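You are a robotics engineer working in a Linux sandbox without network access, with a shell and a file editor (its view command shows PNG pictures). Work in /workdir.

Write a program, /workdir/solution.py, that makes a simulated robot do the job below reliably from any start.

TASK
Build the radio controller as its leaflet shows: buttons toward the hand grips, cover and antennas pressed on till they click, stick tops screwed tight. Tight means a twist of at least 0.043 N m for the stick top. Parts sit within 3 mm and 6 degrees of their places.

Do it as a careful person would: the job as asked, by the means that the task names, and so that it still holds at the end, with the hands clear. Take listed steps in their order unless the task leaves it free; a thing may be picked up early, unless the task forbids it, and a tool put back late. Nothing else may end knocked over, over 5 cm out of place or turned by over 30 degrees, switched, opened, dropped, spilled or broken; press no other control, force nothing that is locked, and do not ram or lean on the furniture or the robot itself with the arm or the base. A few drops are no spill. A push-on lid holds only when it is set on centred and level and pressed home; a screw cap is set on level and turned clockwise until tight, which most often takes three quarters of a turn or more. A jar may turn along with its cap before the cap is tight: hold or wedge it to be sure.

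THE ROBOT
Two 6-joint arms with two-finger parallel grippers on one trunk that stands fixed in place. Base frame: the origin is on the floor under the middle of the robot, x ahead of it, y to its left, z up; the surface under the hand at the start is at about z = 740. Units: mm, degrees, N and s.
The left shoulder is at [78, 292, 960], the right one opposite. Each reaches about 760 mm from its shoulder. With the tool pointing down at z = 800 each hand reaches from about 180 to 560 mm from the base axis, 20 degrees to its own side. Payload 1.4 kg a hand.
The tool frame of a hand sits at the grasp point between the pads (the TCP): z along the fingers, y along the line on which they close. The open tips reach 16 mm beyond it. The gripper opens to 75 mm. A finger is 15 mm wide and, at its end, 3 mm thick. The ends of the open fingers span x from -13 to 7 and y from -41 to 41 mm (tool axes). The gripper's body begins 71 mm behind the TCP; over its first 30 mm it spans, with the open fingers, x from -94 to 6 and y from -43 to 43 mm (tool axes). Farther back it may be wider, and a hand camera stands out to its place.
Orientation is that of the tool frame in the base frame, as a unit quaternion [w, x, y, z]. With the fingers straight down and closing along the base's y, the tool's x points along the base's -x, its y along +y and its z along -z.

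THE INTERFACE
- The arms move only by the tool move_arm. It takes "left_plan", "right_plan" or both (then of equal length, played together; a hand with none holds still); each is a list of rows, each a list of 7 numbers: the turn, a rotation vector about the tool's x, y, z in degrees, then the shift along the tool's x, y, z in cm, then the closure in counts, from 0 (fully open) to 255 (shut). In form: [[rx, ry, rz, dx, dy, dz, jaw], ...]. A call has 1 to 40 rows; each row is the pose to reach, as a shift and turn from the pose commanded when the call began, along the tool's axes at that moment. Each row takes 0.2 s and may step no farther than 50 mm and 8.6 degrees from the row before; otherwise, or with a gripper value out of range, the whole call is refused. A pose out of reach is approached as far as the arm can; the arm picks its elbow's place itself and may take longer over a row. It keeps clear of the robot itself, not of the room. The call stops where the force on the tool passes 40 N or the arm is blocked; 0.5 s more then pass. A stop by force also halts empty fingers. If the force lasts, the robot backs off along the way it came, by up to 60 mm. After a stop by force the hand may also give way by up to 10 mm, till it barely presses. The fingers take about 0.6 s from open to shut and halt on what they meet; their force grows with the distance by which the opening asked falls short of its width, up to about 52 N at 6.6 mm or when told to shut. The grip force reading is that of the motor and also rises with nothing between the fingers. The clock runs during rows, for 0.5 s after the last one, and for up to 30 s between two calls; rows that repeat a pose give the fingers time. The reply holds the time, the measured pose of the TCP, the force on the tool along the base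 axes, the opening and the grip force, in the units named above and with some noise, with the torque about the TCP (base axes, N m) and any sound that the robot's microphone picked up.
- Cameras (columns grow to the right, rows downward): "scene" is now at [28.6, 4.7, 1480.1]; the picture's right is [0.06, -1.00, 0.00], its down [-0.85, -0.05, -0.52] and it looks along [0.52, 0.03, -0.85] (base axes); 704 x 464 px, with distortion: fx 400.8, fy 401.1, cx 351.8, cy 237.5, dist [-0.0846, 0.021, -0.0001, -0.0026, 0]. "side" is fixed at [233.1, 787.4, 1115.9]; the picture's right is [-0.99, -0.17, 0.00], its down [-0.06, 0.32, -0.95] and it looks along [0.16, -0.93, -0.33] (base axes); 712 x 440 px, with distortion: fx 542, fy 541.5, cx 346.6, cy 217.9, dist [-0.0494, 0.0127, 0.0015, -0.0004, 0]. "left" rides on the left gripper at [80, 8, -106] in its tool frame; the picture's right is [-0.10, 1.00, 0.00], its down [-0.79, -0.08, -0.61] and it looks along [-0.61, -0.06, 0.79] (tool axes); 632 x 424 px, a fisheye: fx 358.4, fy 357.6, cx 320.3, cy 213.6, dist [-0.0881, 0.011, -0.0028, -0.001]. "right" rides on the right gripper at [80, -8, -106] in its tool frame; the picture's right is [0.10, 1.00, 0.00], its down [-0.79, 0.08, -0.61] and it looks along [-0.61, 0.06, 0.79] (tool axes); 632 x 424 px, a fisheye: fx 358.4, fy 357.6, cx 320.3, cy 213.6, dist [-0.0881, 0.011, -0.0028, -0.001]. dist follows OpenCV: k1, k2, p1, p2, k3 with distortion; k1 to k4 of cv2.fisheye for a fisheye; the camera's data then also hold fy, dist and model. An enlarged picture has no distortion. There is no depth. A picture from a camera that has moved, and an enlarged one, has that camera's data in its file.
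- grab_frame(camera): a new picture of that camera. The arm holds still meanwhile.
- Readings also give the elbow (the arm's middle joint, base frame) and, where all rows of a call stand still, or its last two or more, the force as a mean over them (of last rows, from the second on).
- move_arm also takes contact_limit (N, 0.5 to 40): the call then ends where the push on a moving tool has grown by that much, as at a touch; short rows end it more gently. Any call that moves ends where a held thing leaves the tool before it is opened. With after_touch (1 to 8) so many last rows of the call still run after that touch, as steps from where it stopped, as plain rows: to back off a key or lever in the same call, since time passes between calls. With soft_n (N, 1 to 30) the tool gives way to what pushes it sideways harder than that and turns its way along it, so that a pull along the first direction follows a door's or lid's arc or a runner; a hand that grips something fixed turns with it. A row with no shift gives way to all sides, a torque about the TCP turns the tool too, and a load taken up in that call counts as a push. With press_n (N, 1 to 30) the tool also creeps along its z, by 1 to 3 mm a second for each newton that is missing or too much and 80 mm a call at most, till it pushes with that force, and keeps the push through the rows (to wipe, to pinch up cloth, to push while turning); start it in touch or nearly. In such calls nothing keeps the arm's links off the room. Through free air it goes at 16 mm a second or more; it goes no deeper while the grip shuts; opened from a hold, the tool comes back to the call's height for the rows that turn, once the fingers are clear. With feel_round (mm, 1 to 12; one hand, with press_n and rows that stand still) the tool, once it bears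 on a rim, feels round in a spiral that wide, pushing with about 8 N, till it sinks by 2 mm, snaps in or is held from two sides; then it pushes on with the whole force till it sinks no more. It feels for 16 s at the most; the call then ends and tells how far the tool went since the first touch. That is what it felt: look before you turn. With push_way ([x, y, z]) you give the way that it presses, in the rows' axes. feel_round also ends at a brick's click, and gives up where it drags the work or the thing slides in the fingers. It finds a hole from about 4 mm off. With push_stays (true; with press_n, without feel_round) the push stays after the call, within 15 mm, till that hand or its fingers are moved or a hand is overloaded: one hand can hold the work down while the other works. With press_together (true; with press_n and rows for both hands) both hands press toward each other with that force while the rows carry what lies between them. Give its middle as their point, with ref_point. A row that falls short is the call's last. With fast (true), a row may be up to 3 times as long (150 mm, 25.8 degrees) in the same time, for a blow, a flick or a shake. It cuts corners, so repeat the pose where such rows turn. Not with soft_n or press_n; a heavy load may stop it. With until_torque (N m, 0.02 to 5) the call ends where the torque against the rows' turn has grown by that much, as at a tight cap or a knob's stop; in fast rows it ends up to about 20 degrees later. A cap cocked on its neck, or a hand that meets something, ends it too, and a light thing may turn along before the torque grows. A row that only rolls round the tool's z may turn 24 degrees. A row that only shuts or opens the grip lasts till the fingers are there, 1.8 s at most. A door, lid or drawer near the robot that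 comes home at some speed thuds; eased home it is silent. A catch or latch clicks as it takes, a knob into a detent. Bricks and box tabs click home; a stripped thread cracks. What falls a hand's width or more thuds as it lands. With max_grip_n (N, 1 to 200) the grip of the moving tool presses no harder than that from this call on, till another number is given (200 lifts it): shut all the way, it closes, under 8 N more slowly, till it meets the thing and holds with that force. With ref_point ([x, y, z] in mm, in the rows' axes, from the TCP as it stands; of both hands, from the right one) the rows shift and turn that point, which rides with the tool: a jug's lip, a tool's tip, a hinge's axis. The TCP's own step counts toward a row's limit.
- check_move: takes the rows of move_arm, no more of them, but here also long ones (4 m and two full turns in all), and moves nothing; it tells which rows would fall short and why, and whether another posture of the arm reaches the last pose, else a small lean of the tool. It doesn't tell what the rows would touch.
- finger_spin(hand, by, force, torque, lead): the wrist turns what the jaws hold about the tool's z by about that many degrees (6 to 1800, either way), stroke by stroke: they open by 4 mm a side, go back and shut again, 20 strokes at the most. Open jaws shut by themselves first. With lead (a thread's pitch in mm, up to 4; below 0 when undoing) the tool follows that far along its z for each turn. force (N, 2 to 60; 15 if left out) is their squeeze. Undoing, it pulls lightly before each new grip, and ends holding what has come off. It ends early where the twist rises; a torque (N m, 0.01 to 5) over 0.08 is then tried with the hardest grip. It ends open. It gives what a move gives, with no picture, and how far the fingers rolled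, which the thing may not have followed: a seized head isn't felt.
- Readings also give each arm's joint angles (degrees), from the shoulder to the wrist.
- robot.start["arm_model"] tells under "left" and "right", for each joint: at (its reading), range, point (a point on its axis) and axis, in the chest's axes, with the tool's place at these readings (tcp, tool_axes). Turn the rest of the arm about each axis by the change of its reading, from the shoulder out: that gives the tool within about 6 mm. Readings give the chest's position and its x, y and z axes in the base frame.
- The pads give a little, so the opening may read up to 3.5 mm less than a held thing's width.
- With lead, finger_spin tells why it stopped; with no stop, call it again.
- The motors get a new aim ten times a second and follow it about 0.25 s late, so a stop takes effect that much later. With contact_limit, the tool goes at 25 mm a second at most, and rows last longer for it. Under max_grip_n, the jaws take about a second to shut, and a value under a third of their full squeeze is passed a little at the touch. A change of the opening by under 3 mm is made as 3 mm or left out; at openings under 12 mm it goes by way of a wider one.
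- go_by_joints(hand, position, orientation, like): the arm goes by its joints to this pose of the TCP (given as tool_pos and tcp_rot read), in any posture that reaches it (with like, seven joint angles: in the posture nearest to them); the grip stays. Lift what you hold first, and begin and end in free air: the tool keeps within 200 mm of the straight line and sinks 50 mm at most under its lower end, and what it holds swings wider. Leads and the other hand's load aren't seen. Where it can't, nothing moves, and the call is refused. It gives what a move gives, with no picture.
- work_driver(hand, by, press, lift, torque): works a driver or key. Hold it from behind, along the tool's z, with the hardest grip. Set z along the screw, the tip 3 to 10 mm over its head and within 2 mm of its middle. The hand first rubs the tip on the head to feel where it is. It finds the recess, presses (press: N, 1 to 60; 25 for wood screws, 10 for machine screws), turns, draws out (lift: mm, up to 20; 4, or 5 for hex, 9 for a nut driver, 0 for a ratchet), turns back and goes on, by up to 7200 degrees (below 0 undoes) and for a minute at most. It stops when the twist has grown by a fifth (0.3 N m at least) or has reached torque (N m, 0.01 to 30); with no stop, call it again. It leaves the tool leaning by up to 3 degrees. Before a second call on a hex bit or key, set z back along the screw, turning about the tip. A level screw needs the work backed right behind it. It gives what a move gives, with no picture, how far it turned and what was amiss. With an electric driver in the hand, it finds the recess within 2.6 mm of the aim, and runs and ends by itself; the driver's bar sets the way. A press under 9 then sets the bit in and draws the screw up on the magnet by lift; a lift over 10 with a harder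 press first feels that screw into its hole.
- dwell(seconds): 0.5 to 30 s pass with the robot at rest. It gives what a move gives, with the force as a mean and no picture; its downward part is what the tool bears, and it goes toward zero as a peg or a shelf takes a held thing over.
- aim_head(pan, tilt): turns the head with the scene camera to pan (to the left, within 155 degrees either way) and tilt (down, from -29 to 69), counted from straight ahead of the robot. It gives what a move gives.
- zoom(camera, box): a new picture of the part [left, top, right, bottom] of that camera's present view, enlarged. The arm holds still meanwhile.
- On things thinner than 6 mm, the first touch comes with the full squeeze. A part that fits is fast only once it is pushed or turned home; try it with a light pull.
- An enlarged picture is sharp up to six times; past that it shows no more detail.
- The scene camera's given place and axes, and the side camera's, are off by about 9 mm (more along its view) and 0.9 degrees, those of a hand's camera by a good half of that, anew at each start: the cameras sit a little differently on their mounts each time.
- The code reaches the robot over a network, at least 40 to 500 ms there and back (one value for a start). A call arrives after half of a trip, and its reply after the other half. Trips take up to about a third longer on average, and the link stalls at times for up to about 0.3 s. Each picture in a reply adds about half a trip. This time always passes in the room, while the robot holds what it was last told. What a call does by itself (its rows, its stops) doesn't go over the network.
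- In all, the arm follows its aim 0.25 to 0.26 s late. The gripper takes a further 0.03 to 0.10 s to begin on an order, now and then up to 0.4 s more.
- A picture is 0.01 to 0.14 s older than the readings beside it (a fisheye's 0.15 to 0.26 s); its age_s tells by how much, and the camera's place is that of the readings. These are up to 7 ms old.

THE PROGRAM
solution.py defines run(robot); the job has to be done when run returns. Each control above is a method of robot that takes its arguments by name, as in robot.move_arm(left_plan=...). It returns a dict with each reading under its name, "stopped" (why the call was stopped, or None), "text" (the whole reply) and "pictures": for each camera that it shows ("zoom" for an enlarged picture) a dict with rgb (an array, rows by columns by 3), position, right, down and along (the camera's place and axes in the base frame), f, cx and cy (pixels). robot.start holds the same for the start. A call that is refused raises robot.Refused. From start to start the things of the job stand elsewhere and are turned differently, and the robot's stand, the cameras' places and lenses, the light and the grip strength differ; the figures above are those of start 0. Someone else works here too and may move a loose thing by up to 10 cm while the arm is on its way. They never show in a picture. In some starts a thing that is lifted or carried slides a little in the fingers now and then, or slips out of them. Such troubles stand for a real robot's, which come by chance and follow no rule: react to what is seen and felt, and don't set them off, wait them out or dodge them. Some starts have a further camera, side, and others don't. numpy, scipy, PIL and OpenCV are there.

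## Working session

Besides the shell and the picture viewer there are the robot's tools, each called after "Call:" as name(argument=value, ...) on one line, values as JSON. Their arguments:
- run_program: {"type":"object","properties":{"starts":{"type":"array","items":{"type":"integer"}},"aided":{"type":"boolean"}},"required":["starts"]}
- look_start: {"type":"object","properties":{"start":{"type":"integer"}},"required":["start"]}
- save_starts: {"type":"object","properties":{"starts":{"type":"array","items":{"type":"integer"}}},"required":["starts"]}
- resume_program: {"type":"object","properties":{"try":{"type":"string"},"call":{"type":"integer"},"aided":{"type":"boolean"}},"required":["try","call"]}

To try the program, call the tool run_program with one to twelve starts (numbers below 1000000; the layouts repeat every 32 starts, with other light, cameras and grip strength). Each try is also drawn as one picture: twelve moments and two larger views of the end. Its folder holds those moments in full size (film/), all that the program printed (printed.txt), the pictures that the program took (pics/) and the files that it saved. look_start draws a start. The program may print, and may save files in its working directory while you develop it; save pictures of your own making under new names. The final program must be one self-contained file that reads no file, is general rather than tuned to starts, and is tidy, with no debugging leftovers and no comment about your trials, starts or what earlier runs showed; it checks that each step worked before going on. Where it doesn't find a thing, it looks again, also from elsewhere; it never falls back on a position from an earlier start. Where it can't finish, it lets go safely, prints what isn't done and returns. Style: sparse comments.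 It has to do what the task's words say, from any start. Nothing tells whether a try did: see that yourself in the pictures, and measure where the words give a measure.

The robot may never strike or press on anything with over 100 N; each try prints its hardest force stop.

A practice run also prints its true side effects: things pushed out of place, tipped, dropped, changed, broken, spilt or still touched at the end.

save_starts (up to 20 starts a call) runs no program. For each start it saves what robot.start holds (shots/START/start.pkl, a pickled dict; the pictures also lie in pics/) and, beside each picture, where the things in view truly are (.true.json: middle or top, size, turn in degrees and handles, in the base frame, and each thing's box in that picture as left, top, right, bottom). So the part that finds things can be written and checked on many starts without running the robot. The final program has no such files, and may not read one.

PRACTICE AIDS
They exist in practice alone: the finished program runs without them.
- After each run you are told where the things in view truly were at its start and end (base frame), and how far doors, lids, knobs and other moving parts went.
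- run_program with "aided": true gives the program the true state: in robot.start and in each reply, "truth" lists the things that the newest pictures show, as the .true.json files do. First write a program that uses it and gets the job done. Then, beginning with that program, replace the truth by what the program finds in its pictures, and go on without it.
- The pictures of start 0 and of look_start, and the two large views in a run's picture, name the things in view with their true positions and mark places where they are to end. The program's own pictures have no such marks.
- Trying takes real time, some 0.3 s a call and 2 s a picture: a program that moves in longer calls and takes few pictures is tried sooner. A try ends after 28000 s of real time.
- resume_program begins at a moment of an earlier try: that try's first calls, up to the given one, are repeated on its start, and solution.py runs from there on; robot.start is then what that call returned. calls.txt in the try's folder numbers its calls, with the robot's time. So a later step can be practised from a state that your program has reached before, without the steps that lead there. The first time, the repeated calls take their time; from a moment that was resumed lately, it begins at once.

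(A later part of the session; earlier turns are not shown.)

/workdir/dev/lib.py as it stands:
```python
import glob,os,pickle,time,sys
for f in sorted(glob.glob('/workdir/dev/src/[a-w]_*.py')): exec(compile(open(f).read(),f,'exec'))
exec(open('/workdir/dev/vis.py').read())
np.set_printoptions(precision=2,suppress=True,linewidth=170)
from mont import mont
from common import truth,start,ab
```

Call:
run_program(starts=[7,13,19,20,21,22,24,26,27,28,29,30], aided=true)

```text
start 7: the program ran to its end; ended at 1110 s after 618 calls; force stops 0; side effects: none; picture: runs/019_start7/film.png
truly, at the start (base frame, mm): controller shell middle [487.0, 36.0, 752.0], turned 28.0 degrees; red stick gimbal middle [414.0, 156.0, 762.0], turned 45.0 degrees; blue stick gimbal middle [292.0, 152.0, 762.0], turned 47.0 degrees; yellow controller battery middle [512.0, -125.0, 750.0], turned 80.0 degrees; orange radio module middle [732.0, -102.0, 753.0], turned 157.0 degrees; stick top middle [686.0, -28.0, 749.0], turned -15.0 degrees; stick top middle [512.0, -230.0, 749.0], turned 118.0 degrees; white face cover middle [348.0, -58.0, 747.0], turned -49.0 degrees; black rod antenna middle [589.0, -61.0, 790.0], turned -33.0 degrees; black rod antenna middle [634.0, -91.0, 790.0], turned -33.0 degrees; brass thumb nut middle [267.0, 423.0, 746.0], turned -45.0 degrees; brass thumb nut middle [313.0, 469.0, 746.0], turned -45.0 degrees; orange cell grid middle [186.0, 518.0, 744.0], turned -45.0 degrees; red dust cap middle [366.0, 522.0, 747.0], turned -45.0 degrees; blue contact board middle [264.0, 596.0, 744.0], turned -45.0 degrees; grey pack lid middle [327.0, 660.0, 748.0], turned -45.0 degrees
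truly, at the end (base frame, mm): controller shell middle [486.0, 38.0, 752.0], turned 27.0 degrees; red stick gimbal middle [444.0, 20.0, 767.0], turned 116.0 degrees; blue stick gimbal middle [526.0, 61.0, 767.0], turned 26.0 degrees; yellow controller battery middle [485.0, 41.0, 755.0], turned 27.0 degrees; orange radio module middle [466.0, 79.0, 758.0], turned 27.0 degrees; stick top middle [444.0, 20.0, 790.0], turned 42.0 degrees; stick top middle [526.0, 61.0, 790.0], turned 147.0 degrees; white face cover middle [485.0, 40.0, 763.0], turned 27.0 degrees; black rod antenna middle [417.0, 55.0, 798.0], turned -18.0 degrees; black rod antenna middle [514.0, 103.0, 798.0], turned -18.0 degrees; brass thumb nut middle [267.0, 423.0, 746.0], turned -45.0 degrees; brass thumb nut middle [313.0, 469.0, 746.0], turned -45.0 degrees; orange cell grid middle [186.0, 518.0, 744.0], turned -45.0 degrees; red dust cap middle [366.0, 522.0, 747.0], turned -45.0 degrees; blue contact board middle [264.0, 596.0, 744.0], turned -45.0 degrees; grey pack lid middle [327.0, 660.0, 748.0], turned -45.0 degrees
The controller is built.

start 13: the program ran to its end; ended at 622 s after 581 calls; force stops 0; side effects: none; picture: runs/019_start13/film.png
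truly, at the start (base frame, mm): controller shell middle [364.0, -300.0, 752.0], turned -91.0 degrees; red stick gimbal middle [266.0, -166.0, 762.0], turned 176.0 degrees; blue stick gimbal middle [372.0, -96.0, 762.0], turned 28.0 degrees; yellow controller battery middle [288.0, -65.0, 750.0], turned -20.0 degrees; orange radio module middle [214.0, -446.0, 753.0], turned -32.0 degrees; stick top middle [208.0, -540.0, 749.0], turned -110.0 degrees; stick top middle [303.0, -612.0, 749.0], turned -132.0 degrees; white face cover middle [215.0, -313.0, 747.0], turned 107.0 degrees; black rod antenna middle [286.0, -490.0, 790.0], turned -87.0 degrees; black rod antenna middle [289.0, -544.0, 790.0], turned -87.0 degrees; antenna peg strip middle [287.0, -517.0, 748.0], turned -87.0 degrees; brass thumb nut middle [488.0, 110.0, 746.0], turned -90.0 degrees; radio controller leaflet middle [596.0, -399.0, 873.0], turned -84.0 degrees; brass thumb nut middle [553.0, 110.0, 746.0], turned -90.0 degrees; orange cell grid middle [498.0, 235.0, 744.0], turned -90.0 degrees; red dust cap middle [628.0, 110.0, 747.0], turned -90.0 degrees
truly, at the end (base frame, mm): controller shell middle [362.0, -300.0, 752.0], turned -91.0 degrees; red stick gimbal middle [366.0, -254.0, 767.0], turned 178.0 degrees; blue stick gimbal middle [365.0, -346.0, 767.0], turned 0.0 degrees; orange radio module middle [408.0, -301.0, 758.0], turned 89.0 degrees; stick top middle [181.0, -567.0, 747.0], turned 88.0 degrees; stick top middle [366.0, -254.0, 790.0], turned -26.0 degrees; white face cover middle [365.0, -300.0, 763.0], turned -91.0 degrees; black rod antenna middle [286.0, -490.0, 790.0], turned -87.0 degrees; black rod antenna middle [382.0, -575.0, 747.0], turned -180.0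 degrees; antenna peg strip middle [287.0, -517.0, 748.0], turned -87.0 degrees; orange cell grid middle [498.0, 235.0, 744.0], turned -90.0 degrees; brass thumb nut middle [488.0, 110.0, 746.0], turned -90.0 degrees; radio controller leaflet middle [596.0, -399.0, 873.0], turned -84.0 degrees; pack case middle [548.0, 385.0, 793.0], turned -90.0 degrees; brass thumb nut middle [553.0, 110.0, 746.0], turned -90.0 degrees; blue contact board middle [608.0, 235.0, 744.0], turned -90.0 degrees
top of the red stick: the fingers missed the top
top of the red stick: the top is not seen where it was
top of the red stick: right arm: stopped in row 3 (right hand): the arm was blocked
top of the red stick: right arm: stopped in row 2 (right hand): the arm was blocked
top of the red stick: right arm: stopped in row 4 (right hand): the arm was blocked
top of the red stick: right arm: stopped in row 4 (right hand): the arm was blocked
top of the blue stick: there is no way to get hold of the top
top of the blue stick: there is no way to get hold of the top
top of the blue stick: there is no way to get hold of the top
Stopped: too many tries at the top of the blue stick.
Not done: top of the blue stick, antenna by the red stick, antenna by the blue stick.

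start 19: the program ran to its end; ended at 1011 s after 643 calls; force stops 0; side effects: none; picture: runs/019_start19/film.png
truly, at the start (base frame, mm): controller shell middle [428.0, 177.0, 752.0], turned 15.0 degrees; red stick gimbal middle [230.0, 282.0, 762.0], turned -97.0 degrees; blue stick gimbal middle [394.0, 339.0, 762.0], turned -38.0 degrees; yellow controller battery middle [457.0, -102.0, 750.0], turned 79.0 degrees; orange radio module middle [496.0, -42.0, 753.0], turned -127.0 degrees; stick top middle [553.0, -178.0, 749.0], turned 44.0 degrees; stick top middle [682.0, 30.0, 749.0], turned 51.0 degrees; white face cover middle [319.0, 47.0, 747.0], turned 122.0 degrees; black rod antenna middle [531.0, 30.0, 790.0], turned -29.0 degrees; black rod antenna middle [578.0, 3.0, 790.0], turned -29.0 degrees; brass thumb nut middle [232.0, 529.0, 746.0], turned -45.0 degrees; antenna peg strip middle [555.0, 17.0, 748.0], turned -29.0 degrees; brass thumb nut middle [278.0, 575.0, 746.0], turned -45.0 degrees; radio controller leaflet middle [682.0, 291.0, 873.0], turned -48.0 degrees; red dust cap middle [331.0, 628.0, 747.0], turned -45.0 degrees
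truly, at the end (base frame, mm): controller shell middle [427.0, 178.0, 752.0], turned 15.0 degrees; red stick gimbal middle [382.0, 169.0, 767.0], turned -166.0 degrees; blue stick gimbal middle [471.0, 192.0, 767.0], turned -77.0 degrees; yellow controller battery middle [427.0, 180.0, 755.0], turned -166.0 degrees; orange radio module middle [416.0, 222.0, 758.0], turned -166.0 degrees; stick top middle [471.0, 192.0, 790.0], turned 88.0 degrees; stick top middle [382.0, 169.0, 790.0], turned 64.0 degrees; white face cover middle [427.0, 180.0, 763.0], turned 15.0 degrees; black rod antenna middle [364.0, 209.0, 798.0], turned 105.0 degrees; black rod antenna middle [468.0, 236.0, 798.0], turned -29.0 degrees; brass thumb nut middle [232.0, 529.0, 746.0], turned -45.0 degrees; brass thumb nut middle [278.0, 575.0, 746.0], turned -45.0 degrees; red dust cap middle [331.0, 628.0, 747.0], turned -45.0 degrees; orange cell grid middle [151.0, 624.0, 744.0], turned -45.0 degrees; blue contact board middle [228.0, 702.0, 744.0], turned -45.0 degrees; radio controller leaflet middle [682.0, 291.0, 873.0], turned -48.0 degrees
The controller is built.

start 20: the program ran to its end; ended at 882 s after 558 calls; force stops 0; side effects: none; picture: runs/019_start20/film.png
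truly, at the start (base frame, mm): controller shell middle [434.0, 64.0, 752.0], turned 131.0 degrees; red stick gimbal middle [229.0, 58.0, 762.0], turned 68.0 degrees; blue stick gimbal middle [301.0, 173.0, 762.0], turned -30.0 degrees; yellow controller battery middle [500.0, -148.0, 750.0], turned 148.0 degrees; orange radio module middle [592.0, 52.0, 753.0], turned 129.0 degrees; stick top middle [565.0, -209.0, 749.0], turned 51.0 degrees; stick top middle [721.0, -22.0, 749.0], turned 169.0 degrees; white face cover middle [320.0, -22.0, 747.0], turned -47.0 degrees; black rod antenna middle [505.0, -53.0, 790.0], turned -19.0 degrees; black rod antenna middle [556.0, -71.0, 790.0], turned -19.0 degrees; radio controller leaflet middle [595.0, 283.0, 873.0], turned -51.0 degrees; antenna peg strip middle [531.0, -62.0, 748.0], turned -19.0 degrees; brass thumb nut middle [232.0, 458.0, 746.0], turned -45.0 degrees; brass thumb nut middle [278.0, 504.0, 746.0], turned -45.0 degrees; red dust cap middle [331.0, 557.0, 747.0], turned -45.0 degrees; orange cell grid middle [150.0, 554.0, 744.0], turned -45.0 degrees
truly, at the end (base frame, mm): controller shell middle [434.0, 64.0, 752.0], turned 131.0 degrees; red stick gimbal middle [461.0, 27.0, 767.0], turned -50.0 degrees; blue stick gimbal middle [401.0, 97.0, 767.0], turned -50.0 degrees; yellow controller battery middle [432.0, 62.0, 755.0], turned 131.0 degrees; orange radio module middle [399.0, 35.0, 758.0], turned 131.0 degrees; stick top middle [461.0, 27.0, 790.0], turned 80.0 degrees; stick top middle [401.0, 97.0, 790.0], turned 135.0 degrees; white face cover middle [431.0, 62.0, 763.0], turned 131.0 degrees; black rod antenna middle [434.0, -7.0, 798.0], turned 130.0 degrees; black rod antenna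 middle [364.0, 75.0, 798.0], turned -123.0 degrees; brass thumb nut middle [232.0, 458.0, 746.0], turned -45.0 degrees; brass thumb nut middle [278.0, 504.0, 746.0], turned -45.0 degrees; red dust cap middle [331.0, 557.0, 747.0], turned -45.0 degrees; orange cell grid middle [150.0, 554.0, 744.0], turned -45.0 degrees; blue contact board middle [228.0, 632.0, 744.0], turned -45.0 degrees; radio controller leaflet middle [595.0, 283.0, 873.0], turned -51.0 degrees
The controller is built.

start 21: the program ran to its end; ended at 1041 s after 614 calls; force stops 0; side effects: none; picture: runs/019_start21/film.png
truly, at the start (base frame, mm): controller shell middle [398.0, 147.0, 752.0], turned -54.0 degrees; red stick gimbal middle [199.0, 166.0, 762.0], turned 10.0 degrees; blue stick gimbal middle [233.0, 335.0, 762.0], turned -37.0 degrees; yellow controller battery middle [480.0, -35.0, 750.0], turned 84.0 degrees; orange radio module middle [428.0, -130.0, 753.0], turned -113.0 degrees; stick top middle [595.0, -40.0, 749.0], turned 125.0 degrees; stick top middle [526.0, -161.0, 749.0], turned 145.0 degrees; white face cover middle [334.0, -42.0, 747.0], turned 116.0 degrees; black rod antenna middle [489.0, 53.0, 790.0], turned -42.0 degrees; black rod antenna middle [529.0, 17.0, 790.0], turned -42.0 degrees; antenna peg strip middle [509.0, 35.0, 748.0], turned -42.0 degrees; brass thumb nut middle [197.0, 494.0, 746.0], turned -45.0 degrees; radio controller leaflet middle [641.0, 266.0, 873.0], turned -57.0 degrees; brass thumb nut middle [243.0, 540.0, 746.0], turned -45.0 degrees; red dust cap middle [296.0, 593.0, 747.0], turned -45.0 degrees
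truly, at the end (base frame, mm): controller shell middle [399.0, 147.0, 752.0], turned -53.0 degrees; red stick gimbal middle [374.0, 186.0, 767.0], turned -145.0 degrees; blue stick gimbal middle [429.0, 112.0, 767.0], turned -55.0 degrees; yellow controller battery middle [401.0, 149.0, 755.0], turned 127.0 degrees; orange radio module middle [436.0, 174.0, 758.0], turned 127.0 degrees; stick top middle [374.0, 186.0, 790.0], turned 156.0 degrees; stick top middle [429.0, 112.0, 790.0], turned -170.0 degrees; white face cover middle [401.0, 149.0, 763.0], turned -53.0 degrees; black rod antenna middle [404.0, 218.0, 798.0], turned 168.0 degrees; black rod antenna middle [468.0, 131.0, 798.0], turned -177.0 degrees; brass thumb nut middle [197.0, 494.0, 746.0], turned -45.0 degrees; brass thumb nut middle [243.0, 540.0, 746.0], turned -45.0 degrees; red dust cap middle [296.0, 593.0, 747.0], turned -45.0 degrees; orange cell grid middle [115.0, 589.0, 744.0], turned -45.0 degrees; blue contact board middle [193.0, 667.0, 744.0], turned -45.0 degrees; radio controller leaflet middle [641.0, 266.0, 873.0], turned -57.0 degrees
battery: left arm: stopped in row 5 (left hand): the held thing left the tool
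top of the blue stick: the top of the blue stick is not home yet
The controller is built.

start 22: the program ran to its end; ended at 984 s after 640 calls; force stops 0; side effects: none; picture: runs/019_start22/film.png
truly, at the start (base frame, mm): controller shell middle [400.0, 154.0, 752.0], turned -41.0 degrees; red stick gimbal middle [239.0, 221.0, 762.0], turned 152.0 degrees; blue stick gimbal middle [542.0, 81.0, 762.0], turned 54.0 degrees; yellow controller battery middle [521.0, -86.0, 750.0], turned -50.0 degrees; orange radio module middle [623.0, -36.0, 753.0], turned -46.0 degrees; stick top middle [469.0, -26.0, 749.0], turned 52.0 degrees; stick top middle [635.0, 10.0, 749.0], turned 175.0 degrees; white face cover middle [282.0, 69.0, 747.0], turned 113.0 degrees; black rod antenna middle [501.0, 28.0, 790.0], turned -47.0 degrees; black rod antenna middle [538.0, -12.0, 790.0], turned -47.0 degrees; antenna peg strip middle [520.0, 8.0, 748.0], turned -47.0 degrees; radio controller leaflet middle [621.0, 258.0, 873.0], turned -38.0 degrees
truly, at the end (base frame, mm): controller shell middle [399.0, 154.0, 752.0], turned -42.0 degrees; red stick gimbal middle [367.0, 187.0, 767.0], turned 137.0 degrees; blue stick gimbal middle [436.0, 126.0, 767.0], turned 137.0 degrees; yellow controller battery middle [401.0, 157.0, 755.0], turned -42.0 degrees; orange radio module middle [430.0, 188.0, 758.0], turned -42.0 degrees; stick top middle [367.0, 187.0, 790.0], turned 65.0 degrees; stick top middle [436.0, 126.0, 790.0], turned 40.0 degrees; white face cover middle [401.0, 157.0, 763.0], turned -42.0 degrees; black rod antenna middle [390.0, 225.0, 798.0], turned 118.0 degrees; black rod antenna middle [470.0, 152.0, 798.0],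 turned -31.0 degrees; brass thumb nut middle [161.0, 529.0, 746.0], turned -45.0 degrees; brass thumb nut middle [207.0, 575.0, 746.0], turned -45.0 degrees; red dust cap middle [260.0, 628.0, 747.0], turned -45.0 degrees; radio controller leaflet middle [621.0, 258.0, 873.0], turned -38.0 degrees; antenna peg strip middle [520.0, 8.0, 748.0], turned -47.0 degrees; blue contact board middle [157.0, 702.0, 744.0], turned -45.0 degrees
antenna by the blue stick: the antenna by the blue stick does not find its seat
The controller is built.

start 24: the program ran to its end; ended at 189 s after 147 calls; force stops 0; side effects: none; picture: runs/019_start24/film.png
truly, at the start (base frame, mm): controller shell middle [463.0, 107.0, 752.0], turned -45.0 degrees; red stick gimbal middle [362.0, 225.0, 762.0], turned 48.0 degrees; blue stick gimbal middle [289.0, 301.0, 762.0], turned -142.0 degrees; yellow controller battery middle [480.0, 245.0, 750.0], turned -161.0 degrees; orange radio module middle [602.0, -107.0, 753.0], turned -115.0 degrees; stick top middle [455.0, -130.0, 749.0], turned -14.0 degrees; stick top middle [351.0, 63.0, 749.0], turned -147.0 degrees; white face cover middle [463.0, -51.0, 747.0], turned -43.0 degrees; black rod antenna middle [623.0, 70.0, 790.0], turned -23.0 degrees; black rod antenna middle [673.0, 49.0, 790.0], turned -23.0 degrees; brass thumb nut middle [267.0, 494.0, 746.0], turned -45.0 degrees; brass thumb nut middle [313.0, 540.0, 746.0], turned -45.0 degrees; radio controller leaflet middle [693.0, 294.0, 873.0], turned -50.0 degrees; red dust cap middle [366.0, 593.0, 747.0], turned -45.0 degrees; orange cell grid middle [186.0, 589.0, 744.0], turned -45.0 degrees; antenna peg strip middle [648.0, 59.0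, 748.0], turned -23.0 degrees
truly, at the end (base frame, mm): controller shell middle [464.0, 107.0, 752.0], turned -45.0 degrees; red stick gimbal middle [434.0, 142.0, 767.0], turned 45.0 degrees; blue stick gimbal middle [498.0, 76.0, 767.0], turned 45.0 degrees; yellow controller battery middle [466.0, 110.0, 755.0], turned -45.0 degrees; orange radio module middle [602.0, -107.0, 753.0], turned -115.0 degrees; stick top middle [455.0, -130.0, 749.0], turned -14.0 degrees; stick top middle [351.0, 63.0, 749.0], turned -147.0 degrees; white face cover middle [463.0, -51.0, 747.0], turned -43.0 degrees; black rod antenna middle [623.0, 70.0, 790.0], turned -23.0 degrees; black rod antenna middle [673.0, 49.0, 790.0], turned -23.0 degrees; brass thumb nut middle [267.0, 494.0, 746.0], turned -45.0 degrees; brass thumb nut middle [313.0, 540.0, 746.0], turned -45.0 degrees; orange cell grid middle [186.0, 589.0, 744.0], turned -45.0 degrees; red dust cap middle [366.0, 593.0, 747.0], turned -45.0 degrees; blue contact board middle [264.0, 667.0, 744.0], turned -45.0 degrees; grey pack lid middle [327.0, 730.0, 748.0], turned -45.0 degrees
battery: left arm: stopped in row 6 (left hand): the held thing left the tool
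battery: left arm: stopped in row 2 (left hand): the held thing left the tool
battery: there is no way to get hold of the battery
battery: there is no way to get hold of the battery
battery: there is no way to get hold of the battery
Stopped: too many tries at the battery.
Not done: battery, radio module, cover, top of the red stick, top of the blue stick, antenna by the red stick, antenna by the blue stick.

start 26: the program ran to its end; ended at 1146 s after 717 calls; force stops 1, the hardest at 43 N; side effects: none; picture: runs/019_start26/film.png
truly, at the start (base frame, mm): controller shell middle [434.0, 168.0, 752.0], turned -44.0 degrees; red stick gimbal middle [225.0, 276.0, 762.0], turned 69.0 degrees; blue stick gimbal middle [675.0, 43.0, 762.0], turned -175.0 degrees; yellow controller battery middle [510.0, -92.0, 750.0], turned -77.0 degrees; orange radio module middle [467.0, -56.0, 753.0], turned -151.0 degrees; stick top middle [274.0, 130.0, 749.0], turned -131.0 degrees; stick top middle [552.0, -155.0, 749.0], turned -22.0 degrees; white face cover middle [391.0, 51.0, 747.0], turned -51.0 degrees; black rod antenna middle [580.0, 24.0, 790.0], turned -40.0 degrees; black rod antenna middle [621.0, -11.0, 790.0], turned -40.0 degrees; radio controller leaflet middle [591.0, 343.0, 873.0], turned -49.0 degrees; antenna peg strip middle [601.0, 6.0, 748.0], turned -40.0 degrees; brass thumb nut middle [232.0, 529.0, 746.0], turned -45.0 degrees; brass thumb nut middle [278.0, 575.0, 746.0], turned -45.0 degrees
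truly, at the end (base frame, mm): controller shell middle [434.0, 168.0, 752.0], turned -43.0 degrees; red stick gimbal middle [403.0, 202.0, 767.0], turned 46.0 degrees; blue stick gimbal middle [470.0, 139.0, 767.0], turned 46.0 degrees; orange radio module middle [465.0, 201.0, 758.0], turned -43.0 degrees; stick top middle [403.0, 202.0, 790.0], turned -70.0 degrees; stick top middle [470.0, 139.0, 790.0], turned -37.0 degrees; white face cover middle [436.0, 170.0, 763.0], turned -43.0 degrees; black rod antenna middle [426.0, 239.0, 798.0], turned -98.0 degrees; black rod antenna middle [505.0, 164.0, 798.0], turned -25.0 degrees; brass thumb nut middle [232.0, 529.0, 746.0], turned -45.0 degrees; brass thumb nut middle [278.0, 575.0, 746.0], turned -45.0 degrees; radio controller leaflet middle [591.0, 343.0, 873.0], turned -49.0 degrees; red dust cap middle [331.0, 628.0, 747.0], turned -45.0 degrees; orange cell grid middle [151.0, 624.0, 744.0], turned -45.0 degrees; blue contact board middle [228.0, 702.0, 744.0], turned -45.0 degrees
top of the red stick: things have been moved
antenna by the blue stick: the antenna by the blue stick is not home yet
red gimbal: there is no way to get hold of the red
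red gimbal: there is no way to get hold of the red
red gimbal: there is no way to get hold of the red
Stopped: too many tries at the red gimbal.
Not done: red gimbal.

start 27: the program ran to its end; ended at 1015 s after 617 calls; force stops 0; side effects: none; picture: runs/019_start27/film.png
truly, at the start (base frame, mm): controller shell middle [520.0, 20.0, 752.0], turned -92.0 degrees; red stick gimbal middle [416.0, 144.0, 762.0], turned 127.0 degrees; blue stick gimbal middle [355.0, 223.0, 762.0], turned 168.0 degrees; yellow controller battery middle [544.0, -171.0, 750.0], turned 96.0 degrees; orange radio module middle [304.0, 16.0, 753.0], turned -66.0 degrees; stick top middle [634.0, -110.0, 749.0], turned 46.0 degrees; stick top middle [545.0, -241.0, 749.0], turned 42.0 degrees; white face cover middle [416.0, -100.0, 747.0], turned -45.0 degrees; black rod antenna middle [696.0, -66.0, 790.0], turned -27.0 degrees; black rod antenna middle [744.0, -91.0, 790.0], turned -27.0 degrees; brass thumb nut middle [303.0, 387.0, 746.0], turned -45.0 degrees; radio controller leaflet middle [630.0, 238.0, 873.0], turned -48.0 degrees; brass thumb nut middle [349.0, 433.0, 746.0], turned -45.0 degrees
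truly, at the end (base frame, mm): controller shell middle [517.0, 24.0, 752.0], turned -101.0 degrees; red stick gimbal middle [528.0, 68.0, 767.0], turned -101.0 degrees; blue stick gimbal middle [512.0, -22.0, 767.0], turned 79.0 degrees; orange radio module middle [562.0, 15.0, 758.0], turned -101.0 degrees; stick top middle [528.0, 68.0, 790.0], turned 38.0 degrees; stick top middle [512.0, -22.0, 790.0], turned -68.0 degrees; white face cover middle [520.0, 23.0, 763.0], turned -101.0 degrees; black rod antenna middle [572.0, 68.0, 798.0], turned -27.0 degrees; black rod antenna middle [552.0, -38.0, 798.0], turned 123.0 degrees; brass thumb nut middle [303.0, 387.0, 746.0], turned -45.0 degrees; brass thumb nut middle [349.0, 433.0, 746.0], turned -45.0 degrees; orange cell grid middle [221.0, 483.0, 744.0], turned -45.0 degrees; red dust cap middle [402.0, 486.0, 747.0], turned -45.0 degrees; blue contact board middle [299.0, 561.0, 744.0], turned -45.0 degrees; grey pack lid middle [363.0, 624.0, 748.0], turned -45.0 degrees; pack case middle [151.0, 624.0, 793.0], turned -45.0 degrees
red gimbal: things have been moved
top of the red stick: the fingers do not get round the top
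The controller is built.

start 28: the program ran to its end; ended at 122 s after 120 calls; force stops 0; side effects: none; picture: runs/019_start28/film.png
truly, at the start (base frame, mm): controller shell middle [348.0, -142.0, 752.0], turned -94.0 degrees; red stick gimbal middle [435.0, 82.0, 762.0], turned 160.0 degrees; blue stick gimbal middle [305.0, 0.0, 762.0], turned -27.0 degrees; yellow controller battery middle [182.0, -448.0, 750.0], turned -112.0 degrees; orange radio module middle [467.0, -274.0, 753.0], turned -68.0 degrees; stick top middle [204.0, -401.0, 749.0], turned -84.0 degrees; stick top middle [263.0, -252.0, 749.0], turned -17.0 degrees; white face cover middle [215.0, -115.0, 747.0], turned -102.0 degrees; black rod antenna middle [255.0, -325.0, 790.0], turned -81.0 degrees; black rod antenna middle [263.0, -378.0, 790.0], turned -81.0 degrees; antenna peg strip middle [259.0, -351.0, 748.0], turned -81.0 degrees; radio controller leaflet middle [639.0, -92.0, 873.0], turned -78.0 degrees; brass thumb nut middle [488.0, 260.0, 746.0], turned -90.0 degrees
truly, at the end (base frame, mm): controller shell middle [348.0, -142.0, 752.0], turned -94.0 degrees; red stick gimbal middle [355.0, -96.0, 767.0], turned 86.0 degrees; blue stick gimbal middle [348.0, -187.0, 767.0], turned 86.0 degrees; yellow controller battery middle [182.0, -448.0, 750.0], turned -112.0 degrees; orange radio module middle [467.0, -274.0, 753.0], turned -68.0 degrees; stick top middle [204.0, -401.0, 749.0], turned -84.0 degrees; stick top middle [263.0, -252.0, 749.0], turned -17.0 degrees; white face cover middle [215.0, -115.0, 747.0], turned -102.0 degrees; black rod antenna middle [255.0, -325.0, 790.0], turned -81.0 degrees; black rod antenna middle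 [263.0, -378.0, 790.0], turned -81.0 degrees; antenna peg strip middle [259.0, -351.0, 748.0], turned -81.0 degrees; orange cell grid middle [498.0, 385.0, 744.0], turned -90.0 degrees; brass thumb nut middle [488.0, 260.0, 746.0], turned -90.0 degrees; brass thumb nut middle [553.0, 260.0, 746.0], turned -90.0 degrees; pack case middle [548.0, 535.0, 793.0], turned -90.0 degrees; blue contact board middle [608.0, 385.0, 744.0], turned -90.0 degrees
battery: there is no way to get hold of the battery
battery: there is no way to get hold of the battery
battery: there is no way to get hold of the battery
Stopped: too many tries at the battery.
Not done: battery, radio module, cover, top of the red stick, top of the blue stick, antenna by the red stick, antenna by the blue stick.

start 29: the program ran to its end; ended at 1020 s after 627 calls; force stops 0; side effects: none; picture: runs/019_start29/film.png
truly, at the start (base frame, mm): controller shell middle [488.0, 35.0, 752.0], turned -22.0 degrees; red stick gimbal middle [437.0, 216.0, 762.0], turned -103.0 degrees; blue stick gimbal middle [384.0, 272.0, 762.0], turned 158.0 degrees; yellow controller battery middle [482.0, -138.0, 750.0], turned -119.0 degrees; orange radio module middle [571.0, -154.0, 753.0], turned -44.0 degrees; stick top middle [645.0, -186.0, 749.0], turned 122.0 degrees; stick top middle [522.0, -264.0, 749.0], turned 123.0 degrees; white face cover middle [354.0, -41.0, 747.0], turned 146.0 degrees; black rod antenna middle [671.0, -9.0, 790.0], turned -63.0 degrees; black rod antenna middle [695.0, -57.0, 790.0], turned -63.0 degrees; brass thumb nut middle [267.0, 423.0, 746.0], turned -45.0 degrees; radio controller leaflet middle [663.0, 216.0, 873.0], turned -44.0 degrees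; brass thumb nut middle [313.0, 469.0, 746.0], turned -45.0 degrees; red dust cap middle [366.0, 522.0, 747.0], turned -45.0 degrees
truly, at the end (base frame, mm): controller shell middle [486.0, 36.0, 752.0], turned -24.0 degrees; red stick gimbal middle [445.0, 57.0, 767.0], turned -115.0 degrees; blue stick gimbal middle [529.0, 19.0, 767.0], turned 154.0 degrees; yellow controller battery middle [487.0, 39.0, 755.0], turned -25.0 degrees; orange radio module middle [505.0, 78.0, 758.0], turned -25.0 degrees; stick top middle [445.0, 57.0, 790.0], turned -91.0 degrees; stick top middle [529.0, 19.0, 790.0], turned 150.0 degrees; white face cover middle [487.0, 39.0, 763.0], turned -24.0 degrees; black rod antenna middle [456.0, 100.0, 798.0], turned -3.0 degrees; black rod antenna middle [554.0, 55.0, 798.0], turned -3.0 degrees; brass thumb nut middle [267.0, 423.0, 746.0], turned -45.0 degrees; brass thumb nut middle [313.0, 469.0, 746.0], turned -45.0 degrees; orange cell grid middle [186.0, 518.0, 744.0], turned -45.0 degrees; red dust cap middle [366.0, 522.0, 747.0], turned -45.0 degrees; blue contact board middle [264.0, 596.0, 744.0], turned -45.0 degrees; grey pack lid middle [327.0, 660.0, 748.0], turned -45.0 degrees
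battery: things have been moved
The controller is built.

start 30: the program ran to its end; ended at 1039 s after 671 calls; force stops 0; side effects: none; picture: runs/019_start30/film.png
truly, at the start (base frame, mm): controller shell middle [440.0, 34.0, 752.0], turned -45.0 degrees; red stick gimbal middle [304.0, 246.0, 762.0], turned -65.0 degrees; blue stick gimbal middle [501.0, 177.0, 762.0], turned 60.0 degrees; yellow controller battery middle [522.0, -131.0, 750.0], turned 17.0 degrees; orange radio module middle [485.0, -252.0, 753.0], turned -27.0 degrees; stick top middle [691.0, -23.0, 749.0], turned -151.0 degrees; stick top middle [311.0, 109.0, 749.0], turned 93.0 degrees; white face cover middle [390.0, -64.0, 747.0], turned -45.0 degrees; black rod antenna middle [589.0, 29.0, 790.0], turned -42.0 degrees; black rod antenna middle [629.0, -7.0, 790.0], turned -42.0 degrees; brass thumb nut middle [267.0, 423.0, 746.0], turned -45.0 degrees; brass thumb nut middle [313.0, 469.0, 746.0], turned -45.0 degrees; radio controller leaflet middle [683.0, 241.0, 873.0], turned -38.0 degrees; antenna peg strip middle [609.0, 11.0, 748.0], turned -42.0 degrees; red dust cap middle [366.0, 522.0, 747.0], turned -45.0 degrees; orange cell grid middle [186.0, 518.0, 744.0], turned -45.0 degrees
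truly, at the end (base frame, mm): controller shell middle [440.0, 34.0, 752.0], turned -46.0 degrees; red stick gimbal middle [410.0, 69.0, 767.0], turned -137.0 degrees; blue stick gimbal middle [474.0, 3.0, 767.0], turned -137.0 degrees; orange radio module middle [473.0, 65.0, 758.0], turned 134.0 degrees; stick top middle [474.0, 3.0, 790.0], turned 147.0 degrees; stick top middle [410.0, 69.0, 790.0], turned 106.0 degrees; white face cover middle [442.0, 36.0, 763.0], turned -46.0 degrees; black rod antenna middle [436.0, 105.0, 798.0], turned 34.0 degrees; black rod antenna middle [511.0, 27.0, 798.0], turned 4.0 degrees; brass thumb nut middle [267.0, 423.0, 746.0], turned -45.0 degrees; brass thumb nut middle [313.0, 469.0, 746.0], turned -45.0 degrees; orange cell grid middle [186.0, 518.0, 744.0], turned -45.0 degrees; red dust cap middle [366.0, 522.0, 747.0], turned -45.0 degrees; blue contact board middle [264.0, 596.0, 744.0], turned -45.0 degrees; grey pack lid middle [327.0, 660.0, 748.0], turned -45.0 degrees; pack case middle [115.0, 660.0, 793.0], turned -45.0 degrees
blue gimbal: things have been moved
top of the blue stick: the fingers do not get round the top
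top of the blue stick: the fingers do not get round the top
The controller is built.
```

```bash
cd /workdir; grep -v "as a mean" runs/019_start24/log.txt | awk -F'[][]' '$2>=84 && $2<=135' | cut -c1-190
```

```text
[85] track shell e0.86 c1.00 seen0.88 [466.66 107.31 740.01] yaw -45.4 lean 0.0 0.1s
[85] track blue e0.82 c0.98 seen0.86 [499.02  75.23 765.29] yaw -135.3 lean 0.2 0.0s
[85] hover 10 [-0.53 -0.43 20.38 -0.03 -0.16  0.17]
[87] track shell e0.87 c1.00 seen0.80 [466.77 107.43 740.01] yaw -45.4 lean 0.0 0.1s
[87] track blue e0.83 c1.00 seen0.87 [498.9  75.4 759.9] yaw -135.5 lean 0.2 0.0s
[87] hover 4 [-0.39 -0.63 15.    0.19 -0.09 -0.06]
[88] in [-0.02  0.5   8.6  -0.09  0.05  0.04] [-1.8  1.   0. ]
[88] in [-0.02  0.5   8.6  -0.09  0.05  0.04] [-1.8  1.   0. ]
[89] track shell e0.87 c1.00 seen0.78 [466.76 107.27 740.01] yaw -45.4 lean 0.0 0.1s
[89] track blue e0.81 c0.94 seen0.78 [499.51  74.49 753.35] yaw -135.4 lean 0.1 0.0s
[89] seen [-0.3   0.33  8.44 -0.09  0.09  0.05]
[91] press 4 [-0.4  0.1  4.5] [ 0.62 -0.11 -0.94 -0.02 -0.01  0.04]
[93] track shell e0.87 c0.84 seen0.77 [466.82 107.17 740.01] yaw -45.4 lean 0.0 0.1s
[93] track blue e0.80 c0.93 seen0.74 [499.22  74.71 744.95] yaw -135.3 lean 0.1 0.0s
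[93] depth [-0.25 -0.14  0.05 -0.01  0.14  0.1 ]
[98] track shell e0.89 c1.00 seen1.27 [466.89 107.3  740.01] yaw -45.3 lean 0.0 0.1s
[98] track red e0.86 c1.00 seen0.62 [434.73 140.   744.76] yaw -45.3 lean 0.0 0.0s
[98] track blue e0.90 c1.00 seen0.88 [499.69  74.78 745.07] yaw -135.2 lean 0.4 0.0s
[98] RESULT blue [-0.51  0.33  0.16  0.11  0.38  0.11] True True False
[99] scan scene missing [] leaflet 1.30 0.1s
[99] plan True 0.2s
[99] PLAN take battery left 0 30 0 True 0.11144444720600613 0.9347201129973629
[99] route left to [480.85 246.55 799.6 ] n12 top 845 0.0s
[103] track top e0.70 c1.00 seen1.00 [352.16  62.93 739.99] yaw 0.0 lean 0.0 0.1s
[103] scan left missing [] leaflet 1.30 0.1s
[104] track battery e0.98 c0.97 seen1.00 [481.18 245.75 740.  ] yaw -71.1 lean 0.0 0.1s
[106] track battery e0.98 c1.00 seen1.00 [481.62 246.29 739.99] yaw -71.1 lean 0.0 0.0s
[108] track battery e0.96 c1.00 seen1.00 [481.49 246.22 739.99] yaw -71.1 lean 0.0 0.0s
[108] before grip [ 1.35 -2.27  0.96  0.56  0.28  0.01]
[109] before grip [-0.57  1.29 -0.34 -0.26 -0.1   0.01]
[112] track battery e0.98 c1.00 seen0.69 [480.61 246.98 760.45] yaw -71.0 lean 0.7 0.1s
[112] held [ 0.19  0.06  0.57  0.11 -0.19 -0.02] 29.1 0
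[112] plan True 0.1s
[112] PLAN leave battery True True 0.9347201755504793 [466.79 107.36 744.91]
[112] route left to [467.97 108.45 805.64] n12 top 833 0.1s
[113] NOTE move_arm ['stopped in row 6 (left hand): the held thing left the tool; the commanded pose is now the measured one']
[113] TROUBLE left arm: stopped in row 6 (left hand): the held thing left the tool
[117] match    battery n9 r8 e0.96 c1.00 seen1.00 0.1s
[117] match    battery n1 r0 e0.96 c1.00 seen1.00 0.0s
[117] match    battery n9 r8 e0.31 c0.71 seen1.00 0.0s
[117] match    battery n1 r0 e0.33 c0.71 seen1.00 0.0s
[117] match    battery n9 r8 e0.96 c1.00 seen1.00 0.1s
[117] match    battery n1 r0 e0.96 c1.00 seen1.00 0.0s
[117] match    battery n9 r8 e0.66 c1.00 seen1.00 0.0s
[117] match    battery n1 r0 e0.66 c1.00 seen1.00 0.0s
[117] match    battery n9 r8 e0.34 c0.83 seen1.00 0.1s
[117] match    battery n1 r0 e0.35 c0.83 seen1.00 0.0s
[117] match    battery n9 r8 e0.36 c0.83 seen1.00 0.1s
[117] match    battery n1 r0 e0.36 c0.83 seen1.00 0.0s
[117] any_pose battery [417.69 253.74 765.  ] e0.96 c1.00 seen1.00 0.5s
[118] match    battery n9 r8 e0.96 c1.00 seen1.00 0.1s
[118] match    battery n1 r0 e0.96 c1.00 seen1.00 0.0s
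[118] match    battery n9 r8 e0.96 c1.00 seen1.00 0.0s
[118] match    battery n1 r0 e0.96 c1.00 seen1.00 0.0s
[118] match    battery n9 r8 e0.38 c0.86 seen1.00 0.1s
[118] match    battery n1 r0 e0.39 c0.86 seen1.00 0.0s
[118] match    battery n9 r8 e0.84 c1.00 seen1.00 0.0s
[118] match    battery n1 r0 e0.84 c1.00 seen1.00 0.0s
[118] match    battery n9 r8 e0.68 c1.00 seen1.00 0.1s
[118] match    battery n1 r0 e0.68 c1.00 seen1.00 0.0s
[118] match    battery n9 r8 e0.79 c1.00 seen1.00 0.0s
[118] match    battery n1 r0 e0.78 c1.00 seen1.00 0.0s
[118] any_pose battery [462.79 248.81 755.  ] e0.96 c1.00 seen1.00 0.5s
[118] find_fallen scene battery True [460.52 249.8  740.  ] yaw 109.0 lean 0.0 1.0s
[118] scan scene missing [] leaflet 1.30 1.1s
[118] plan True 0.2s
[118] PLAN take battery left 0 30 0 True 0.1114444575695357 0.934720167336256
[118] route left to [460.06 251.13 799.6 ] n6 top 845 0.0s
[121] scan left missing [] leaflet 1.30 0.1s
[122] track battery e0.98 c1.00 seen1.00 [460.93 250.45 740.  ] yaw -71.0 lean 0.0 0.1s
[124] track battery e0.98 c1.00 seen1.00 [460.99 250.58 739.99] yaw -71.0 lean 0.0 0.1s
[126] track battery e0.95 c1.00 seen1.00 [460.75 250.36 739.99] yaw -70.9 lean 0.0 0.0s
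[126] before grip [-0.11  0.97  0.29 -0.2  -0.16 -0.05]
[126] before grip [-0.11  0.97  0.29 -0.2  -0.16 -0.05]
[129] track battery e0.97 c1.00 seen0.71 [461.56 249.88 760.19] yaw -71.1 lean 0.2 0.1s
[129] held [-0.19 -0.01  0.41 -0.05 -0.16  0.04] 29.1 0
[129] plan True 0.1s
[129] PLAN leave battery True True 0.9347202304251288 [466.74 107.34 744.91]
[129] route left to [465.88 106.48 805.81] n21 top 848 0.1s
[132] track shell e0.86 c0.92 seen1.17 [465.45 107.33 740.01] yaw -45.4 lean 0.0 0.1s
[132] track red e0.86 c1.00 seen0.80 [433.49 140.09 744.87] yaw -45.2 lean 0.1 0.0s
[132] track blue e0.86 c1.00 seen0.73 [498.13  74.76 744.95] yaw -135.3 lean 0.1 0.0s
[132] track battery e0.95 c0.99 seen0.71 [467.59 107.94 777.43] yaw 44.4 lean 0.5 0.0s
[133] NOTE move_arm ['stopped in row 2 (left hand): the held thing left the tool; the commanded pose is now the measured one']
[133] TROUBLE left arm: stopped in row 2 (left hand): the held thing left the tool
```

```bash
cd /workdir; cat > dev/lg.sh <<'E'
#!/bin/bash
# lg.sh RUN_startS a b [extra filter]
grep -v "as a mean\|\] match  " /workdir/runs/$1/log.txt | awk -F'[][]' -v a=$2 -v b=$3 '$2>=a && $2<=b' | grep -v "${4:-zzzz}" | sed 's/  */ /g; s/ 0\.[0-9]s$//' | cut -c1-170
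E
chmod +x dev/lg.sh; dev/lg.sh 019_start24 133 141; cd dev; cat tr.py; python3 tr.py 019_start24 130 140 Y,SH
```

```text
[133] NOTE move_arm ['stopped in row 2 (left hand): the held thing left the tool; the commanded pose is now the measured one']
[133] TROUBLE left arm: stopped in row 2 (left hand): the held thing left the tool
[137] any_pose battery [465.9 107.47 765. ] none
[137] find_fallen scene battery False [465.91 107.43 764.68] yaw 44.9 lean 0.2
[137] scan scene missing ['battery'] leaflet 1.30
[139] track antenna e0.86 c0.84 seen0.88 [624.03 69.91 748. ] yaw 0.0 lean 0.0
[140] any_pose battery [465.65 107.56 765. ] e0.89 c1.00 seen0.57
[140] find_fallen right battery True [470.88 114.44 740.02] yaw 44.3 lean 0.0
[140] scan right missing [] leaflet 1.30 1.0s
[140] plan False 3.5s
[140] plan False 3.3s
[140] plan False 3.3s
[140] plan False 3.2s
[140] plan False 3.2s
[141] scan scene missing [] leaflet 1.30
[141] TROUBLE there is no way to get hold of the battery
# tr.py run a b names: truth per call
exec(open('lib.py').read()); exec(open('replay.py').read())
C=load_calls(sys.argv[1]); last={}
for k in range(int(sys.argv[2]),min(len(C),int(sys.argv[3])+1)):
    n,a,r=C[k]
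    if isinstance(r,str): continue
    o=[]
    for t in r.get('truth') or []:
        if t['name'] in ab and ab[t['name']] in sys.argv[4].split(','):
            key=ab[t['name']]; v=(tuple(np.round(t['centre'],0)),round(t['yaw']))
            if v not in last.setdefault(key,[])[-2 if key in 'ta' else -1:]:
                last[key].append(v); o.append(f"{key} {np.array(t['centre'])} {t['yaw']} sz{t.get('size')}")
    if o: print(k,n,f"t={r.get('t',0):.0f}",'; '.join(o))
130 move_arm t=122 SH [463. 107. 752.] -45.0 sz[160.0, 118.0, 25.0]; Y [468. 110. 788.] -46.0 sz[30.0, 46.0, 21.0]
133 move_arm t=125 SH [464. 107. 752.] -45.0 sz[160.0, 118.0, 25.0]; Y [466. 110. 755.] -45.0 sz[30.0, 46.0, 21.0]
```

```bash
cd /workdir; grep -n "TROUBLE\|RESULT\|NOTE" runs/019_start26/log.txt | grep -v "as a mean" | tail -12 | cut -c1-220; dev/lg.sh 019_start26 680 712 "track \(red\|blue\|module\|top\)"
```

```text
1161:[702] NOTE move_arm ['stops so far: 3, the hardest at 43 N', 'stopped in row 4 (left hand): the force on the tool passed its limit at 43 N (the readings are from after the stop); the commanded pose is now the measur
1163:[703] NOTE move_arm ['stops so far: 3, the hardest at 43 N']
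1178:[705] NOTE move_arm ['stops so far: 3, the hardest at 43 N']
1179:[706] NOTE move_arm ['stops so far: 3, the hardest at 43 N']
1180:[707] NOTE move_arm ['stops so far: 3, the hardest at 43 N']
1181:[708] NOTE move_arm ['stops so far: 3, the hardest at 43 N']
1194:[709] RESULT cover [ 0.27  0.33  0.02  0.2  -0.18 -0.01] True True True
1198:[711] TROUBLE there is no way to get hold of the red
1202:[713] TROUBLE there is no way to get hold of the red
1206:[715] TROUBLE there is no way to get hold of the red
1208:[716] NOTE move_arm ['stops so far: 3, the hardest at 43 N']
1209:[717] NOTE move_arm ['stops so far: 3, the hardest at 43 N']
[680] NOTE move_arm ['stops so far: 2']
[681] track shell none [436.23 173.86 739.93] yaw -43.0 lean 0.0
[681] track cover e0.79 c0.69 seen0.84 [436.06 173.89 756.01] yaw -43.1 lean 0.2
[681] track antenna e0.78 c0.65 seen0.30 [504.98 168.57 755.89] yaw 46.8 lean 0.0
[681] track antenna e0.75 c0.64 seen0.22 [426.03 242.1 755.76] yaw -88.5 lean 0.1
[681] depth [ 0.16 -0.34 0.42 -0.39 0.04 -0.29]
[682] NOTE move_arm ['stops so far: 2']
[683] NOTE move_arm ['stops so far: 2']
[684] NOTE move_arm ['stops so far: 2']
[685] NOTE move_arm ['stops so far: 2']
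[686] track shell e0.94 c1.00 seen0.14 [435.33 174.16 739.93] yaw -43.1 lean 0.0
[686] track cover e0.86 c0.59 seen1.00 [435.91 174.25 756.01] yaw -43.1 lean 0.2
[686] track antenna e0.79 c0.54 seen0.40 [504.92 169.07 755.91] yaw 46.5 lean 0.0
[686] track antenna e0.78 c0.33 seen0.38 [426.37 242.99 755.85] yaw -88.8 lean 0.1
[686] RESULT module [ 0.07 0.59 0.25 -0.33 0.61 -0.05] True True False
[687] scan scene missing [] leaflet 1.35
[687] plan False 3.7s
[687] plan True
[687] plan True
[687] PLAN take cover left 23 58 0 False 2.273231865198845 0.3301100947938111
[687] route left to [433.15 177.42 810.95] n16 top 891
[688] NOTE move_arm ['stops so far: 2']
[689] NOTE move_arm ['stops so far: 2']
[690] scan left missing [] leaflet 1.35
[691] track shell e0.75 c1.00 seen0.64 [437.1 174.67 739.94] yaw -43.3 lean 0.0
[691] track cover e0.91 c0.89 seen1.19 [437.33 174.87 756.05] yaw -43.4 lean 0.3
[691] track antenna e0.85 c0.67 seen0.30 [506.06 169.18 755.91] yaw 46.5 lean 0.1
[691] track antenna e0.87 c0.91 seen1.00 [427.36 243.25 755.97] yaw -88.9 lean 0.0
[692] NOTE move_arm ['stops so far: 2']
[693] track shell e0.75 c1.00 seen0.56 [437.05 174.61 739.94] yaw -43.2 lean 0.0
[693] track cover e0.90 c0.83 seen1.16 [437.15 174.75 756.05] yaw -43.2 lean 0.3
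[693] track antenna e0.86 c0.60 seen0.24 [506.09 169.15 755.94] yaw 46.6 lean 0.1
[693] track antenna e0.85 c0.96 seen0.94 [427.15 243.1 756.03] yaw -88.8 lean 0.0
[694] NOTE move_arm ['stops so far: 2']
[695] track shell e0.83 c1.00 seen0.30 [437.16 174.7 739.93] yaw -43.2 lean 0.0
[695] track cover e0.88 c0.79 seen1.11 [437.18 174.74 756.05] yaw -43.3 lean 0.3
[695] track antenna e0.83 c0.50 seen0.15 [506.29 168.94 755.98] yaw 46.6 lean 0.1
[695] track antenna e0.83 c0.96 seen0.81 [427.34 242.98 756.05] yaw -88.8 lean 0.1
[695] before grip [0.6 0.44 0.65 0.05 0.11 0.01]
[695] before grip [0.6 0.44 0.65 0.05 0.11 0.01]
[696] NOTE move_arm ['stops so far: 2']
[697] NOTE move_arm ['stops so far: 2']
[698] NOTE move_arm ['stops so far: 2']
[698] press 8 [-2.9 -0.2 9.3] [-1.36 -0.34 -0.86 -0.02 0.19 -0.14]
[699] NOTE move_arm ['stops so far: 2']
[699] press 16 [ 0.5 0. 20.6] [-2.37 -0.71 -2.13 -0.04 0.41 -0.21]
[700] NOTE move_arm ['stops so far: 2']
[700] press 22 [-1.3 1. 26.4] [-5.44 -2.91 -4.19 -0.22 0.76 -0.21]
[701] NOTE move_arm ['stops so far: 2']
[701] press 28 [ 0.3 1.1 31.7] [-8.72 -3.5 -8.56 -0.5 1.16 -0.14]
[702] NOTE move_arm ['stops so far: 3, the hardest at 43 N', 'stopped in row 4 (left hand): the force on the tool passed its limit at 43 N (the readings are from after th
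[702] press 33 [-1.1 -0.1 5.5] [-0.39 -0.8 -0.54 -0.05 -1.03 -0.16]
[703] NOTE move_arm ['stops so far: 3, the hardest at 43 N']
[704] track shell e0.75 c1.00 seen0.28 [437.04 174.25 739.94] yaw -43.3 lean 0.0
[704] track antenna e0.82 c0.96 seen0.81 [427.93 242.7 756.02] yaw -88.9 lean 0.1
[704] track cover e0.89 c0.79 seen0.98 [438.11 174.33 755.72] yaw -43.5 lean 0.2
[704] depth [ 0.4 0.25 -0.12 0.15 -0.18 -0.07]
[705] NOTE move_arm ['stops so far: 3, the hardest at 43 N']
[706] NOTE move_arm ['stops so far: 3, the hardest at 43 N']
[707] NOTE move_arm ['stops so far: 3, the hardest at 43 N']
[708] NOTE move_arm ['stops so far: 3, the hardest at 43 N']
[709] track shell e0.79 c1.00 seen0.58 [436.94 173.55 739.94] yaw -43.0 lean 0.0
[709] track cover e0.90 c0.82 seen1.16 [437.11 173.41 755.92] yaw -43.0 lean 0.2
[709] track antenna e0.82 c0.96 seen1.00 [426.21 242.25 756.03] yaw -88.6 lean 0.1
[709] RESULT cover [ 0.27 0.33 0.02 0.2 -0.18 -0.01] True True True
[710] scan scene missing [] leaflet 1.35
[710] plan False 3.5s
[711] scan scene missing [] leaflet 1.35
[711] TROUBLE there is no way to get hold of the red
[712] scan scene missing [] leaflet 1.35
[712] plan False 3.5s
```

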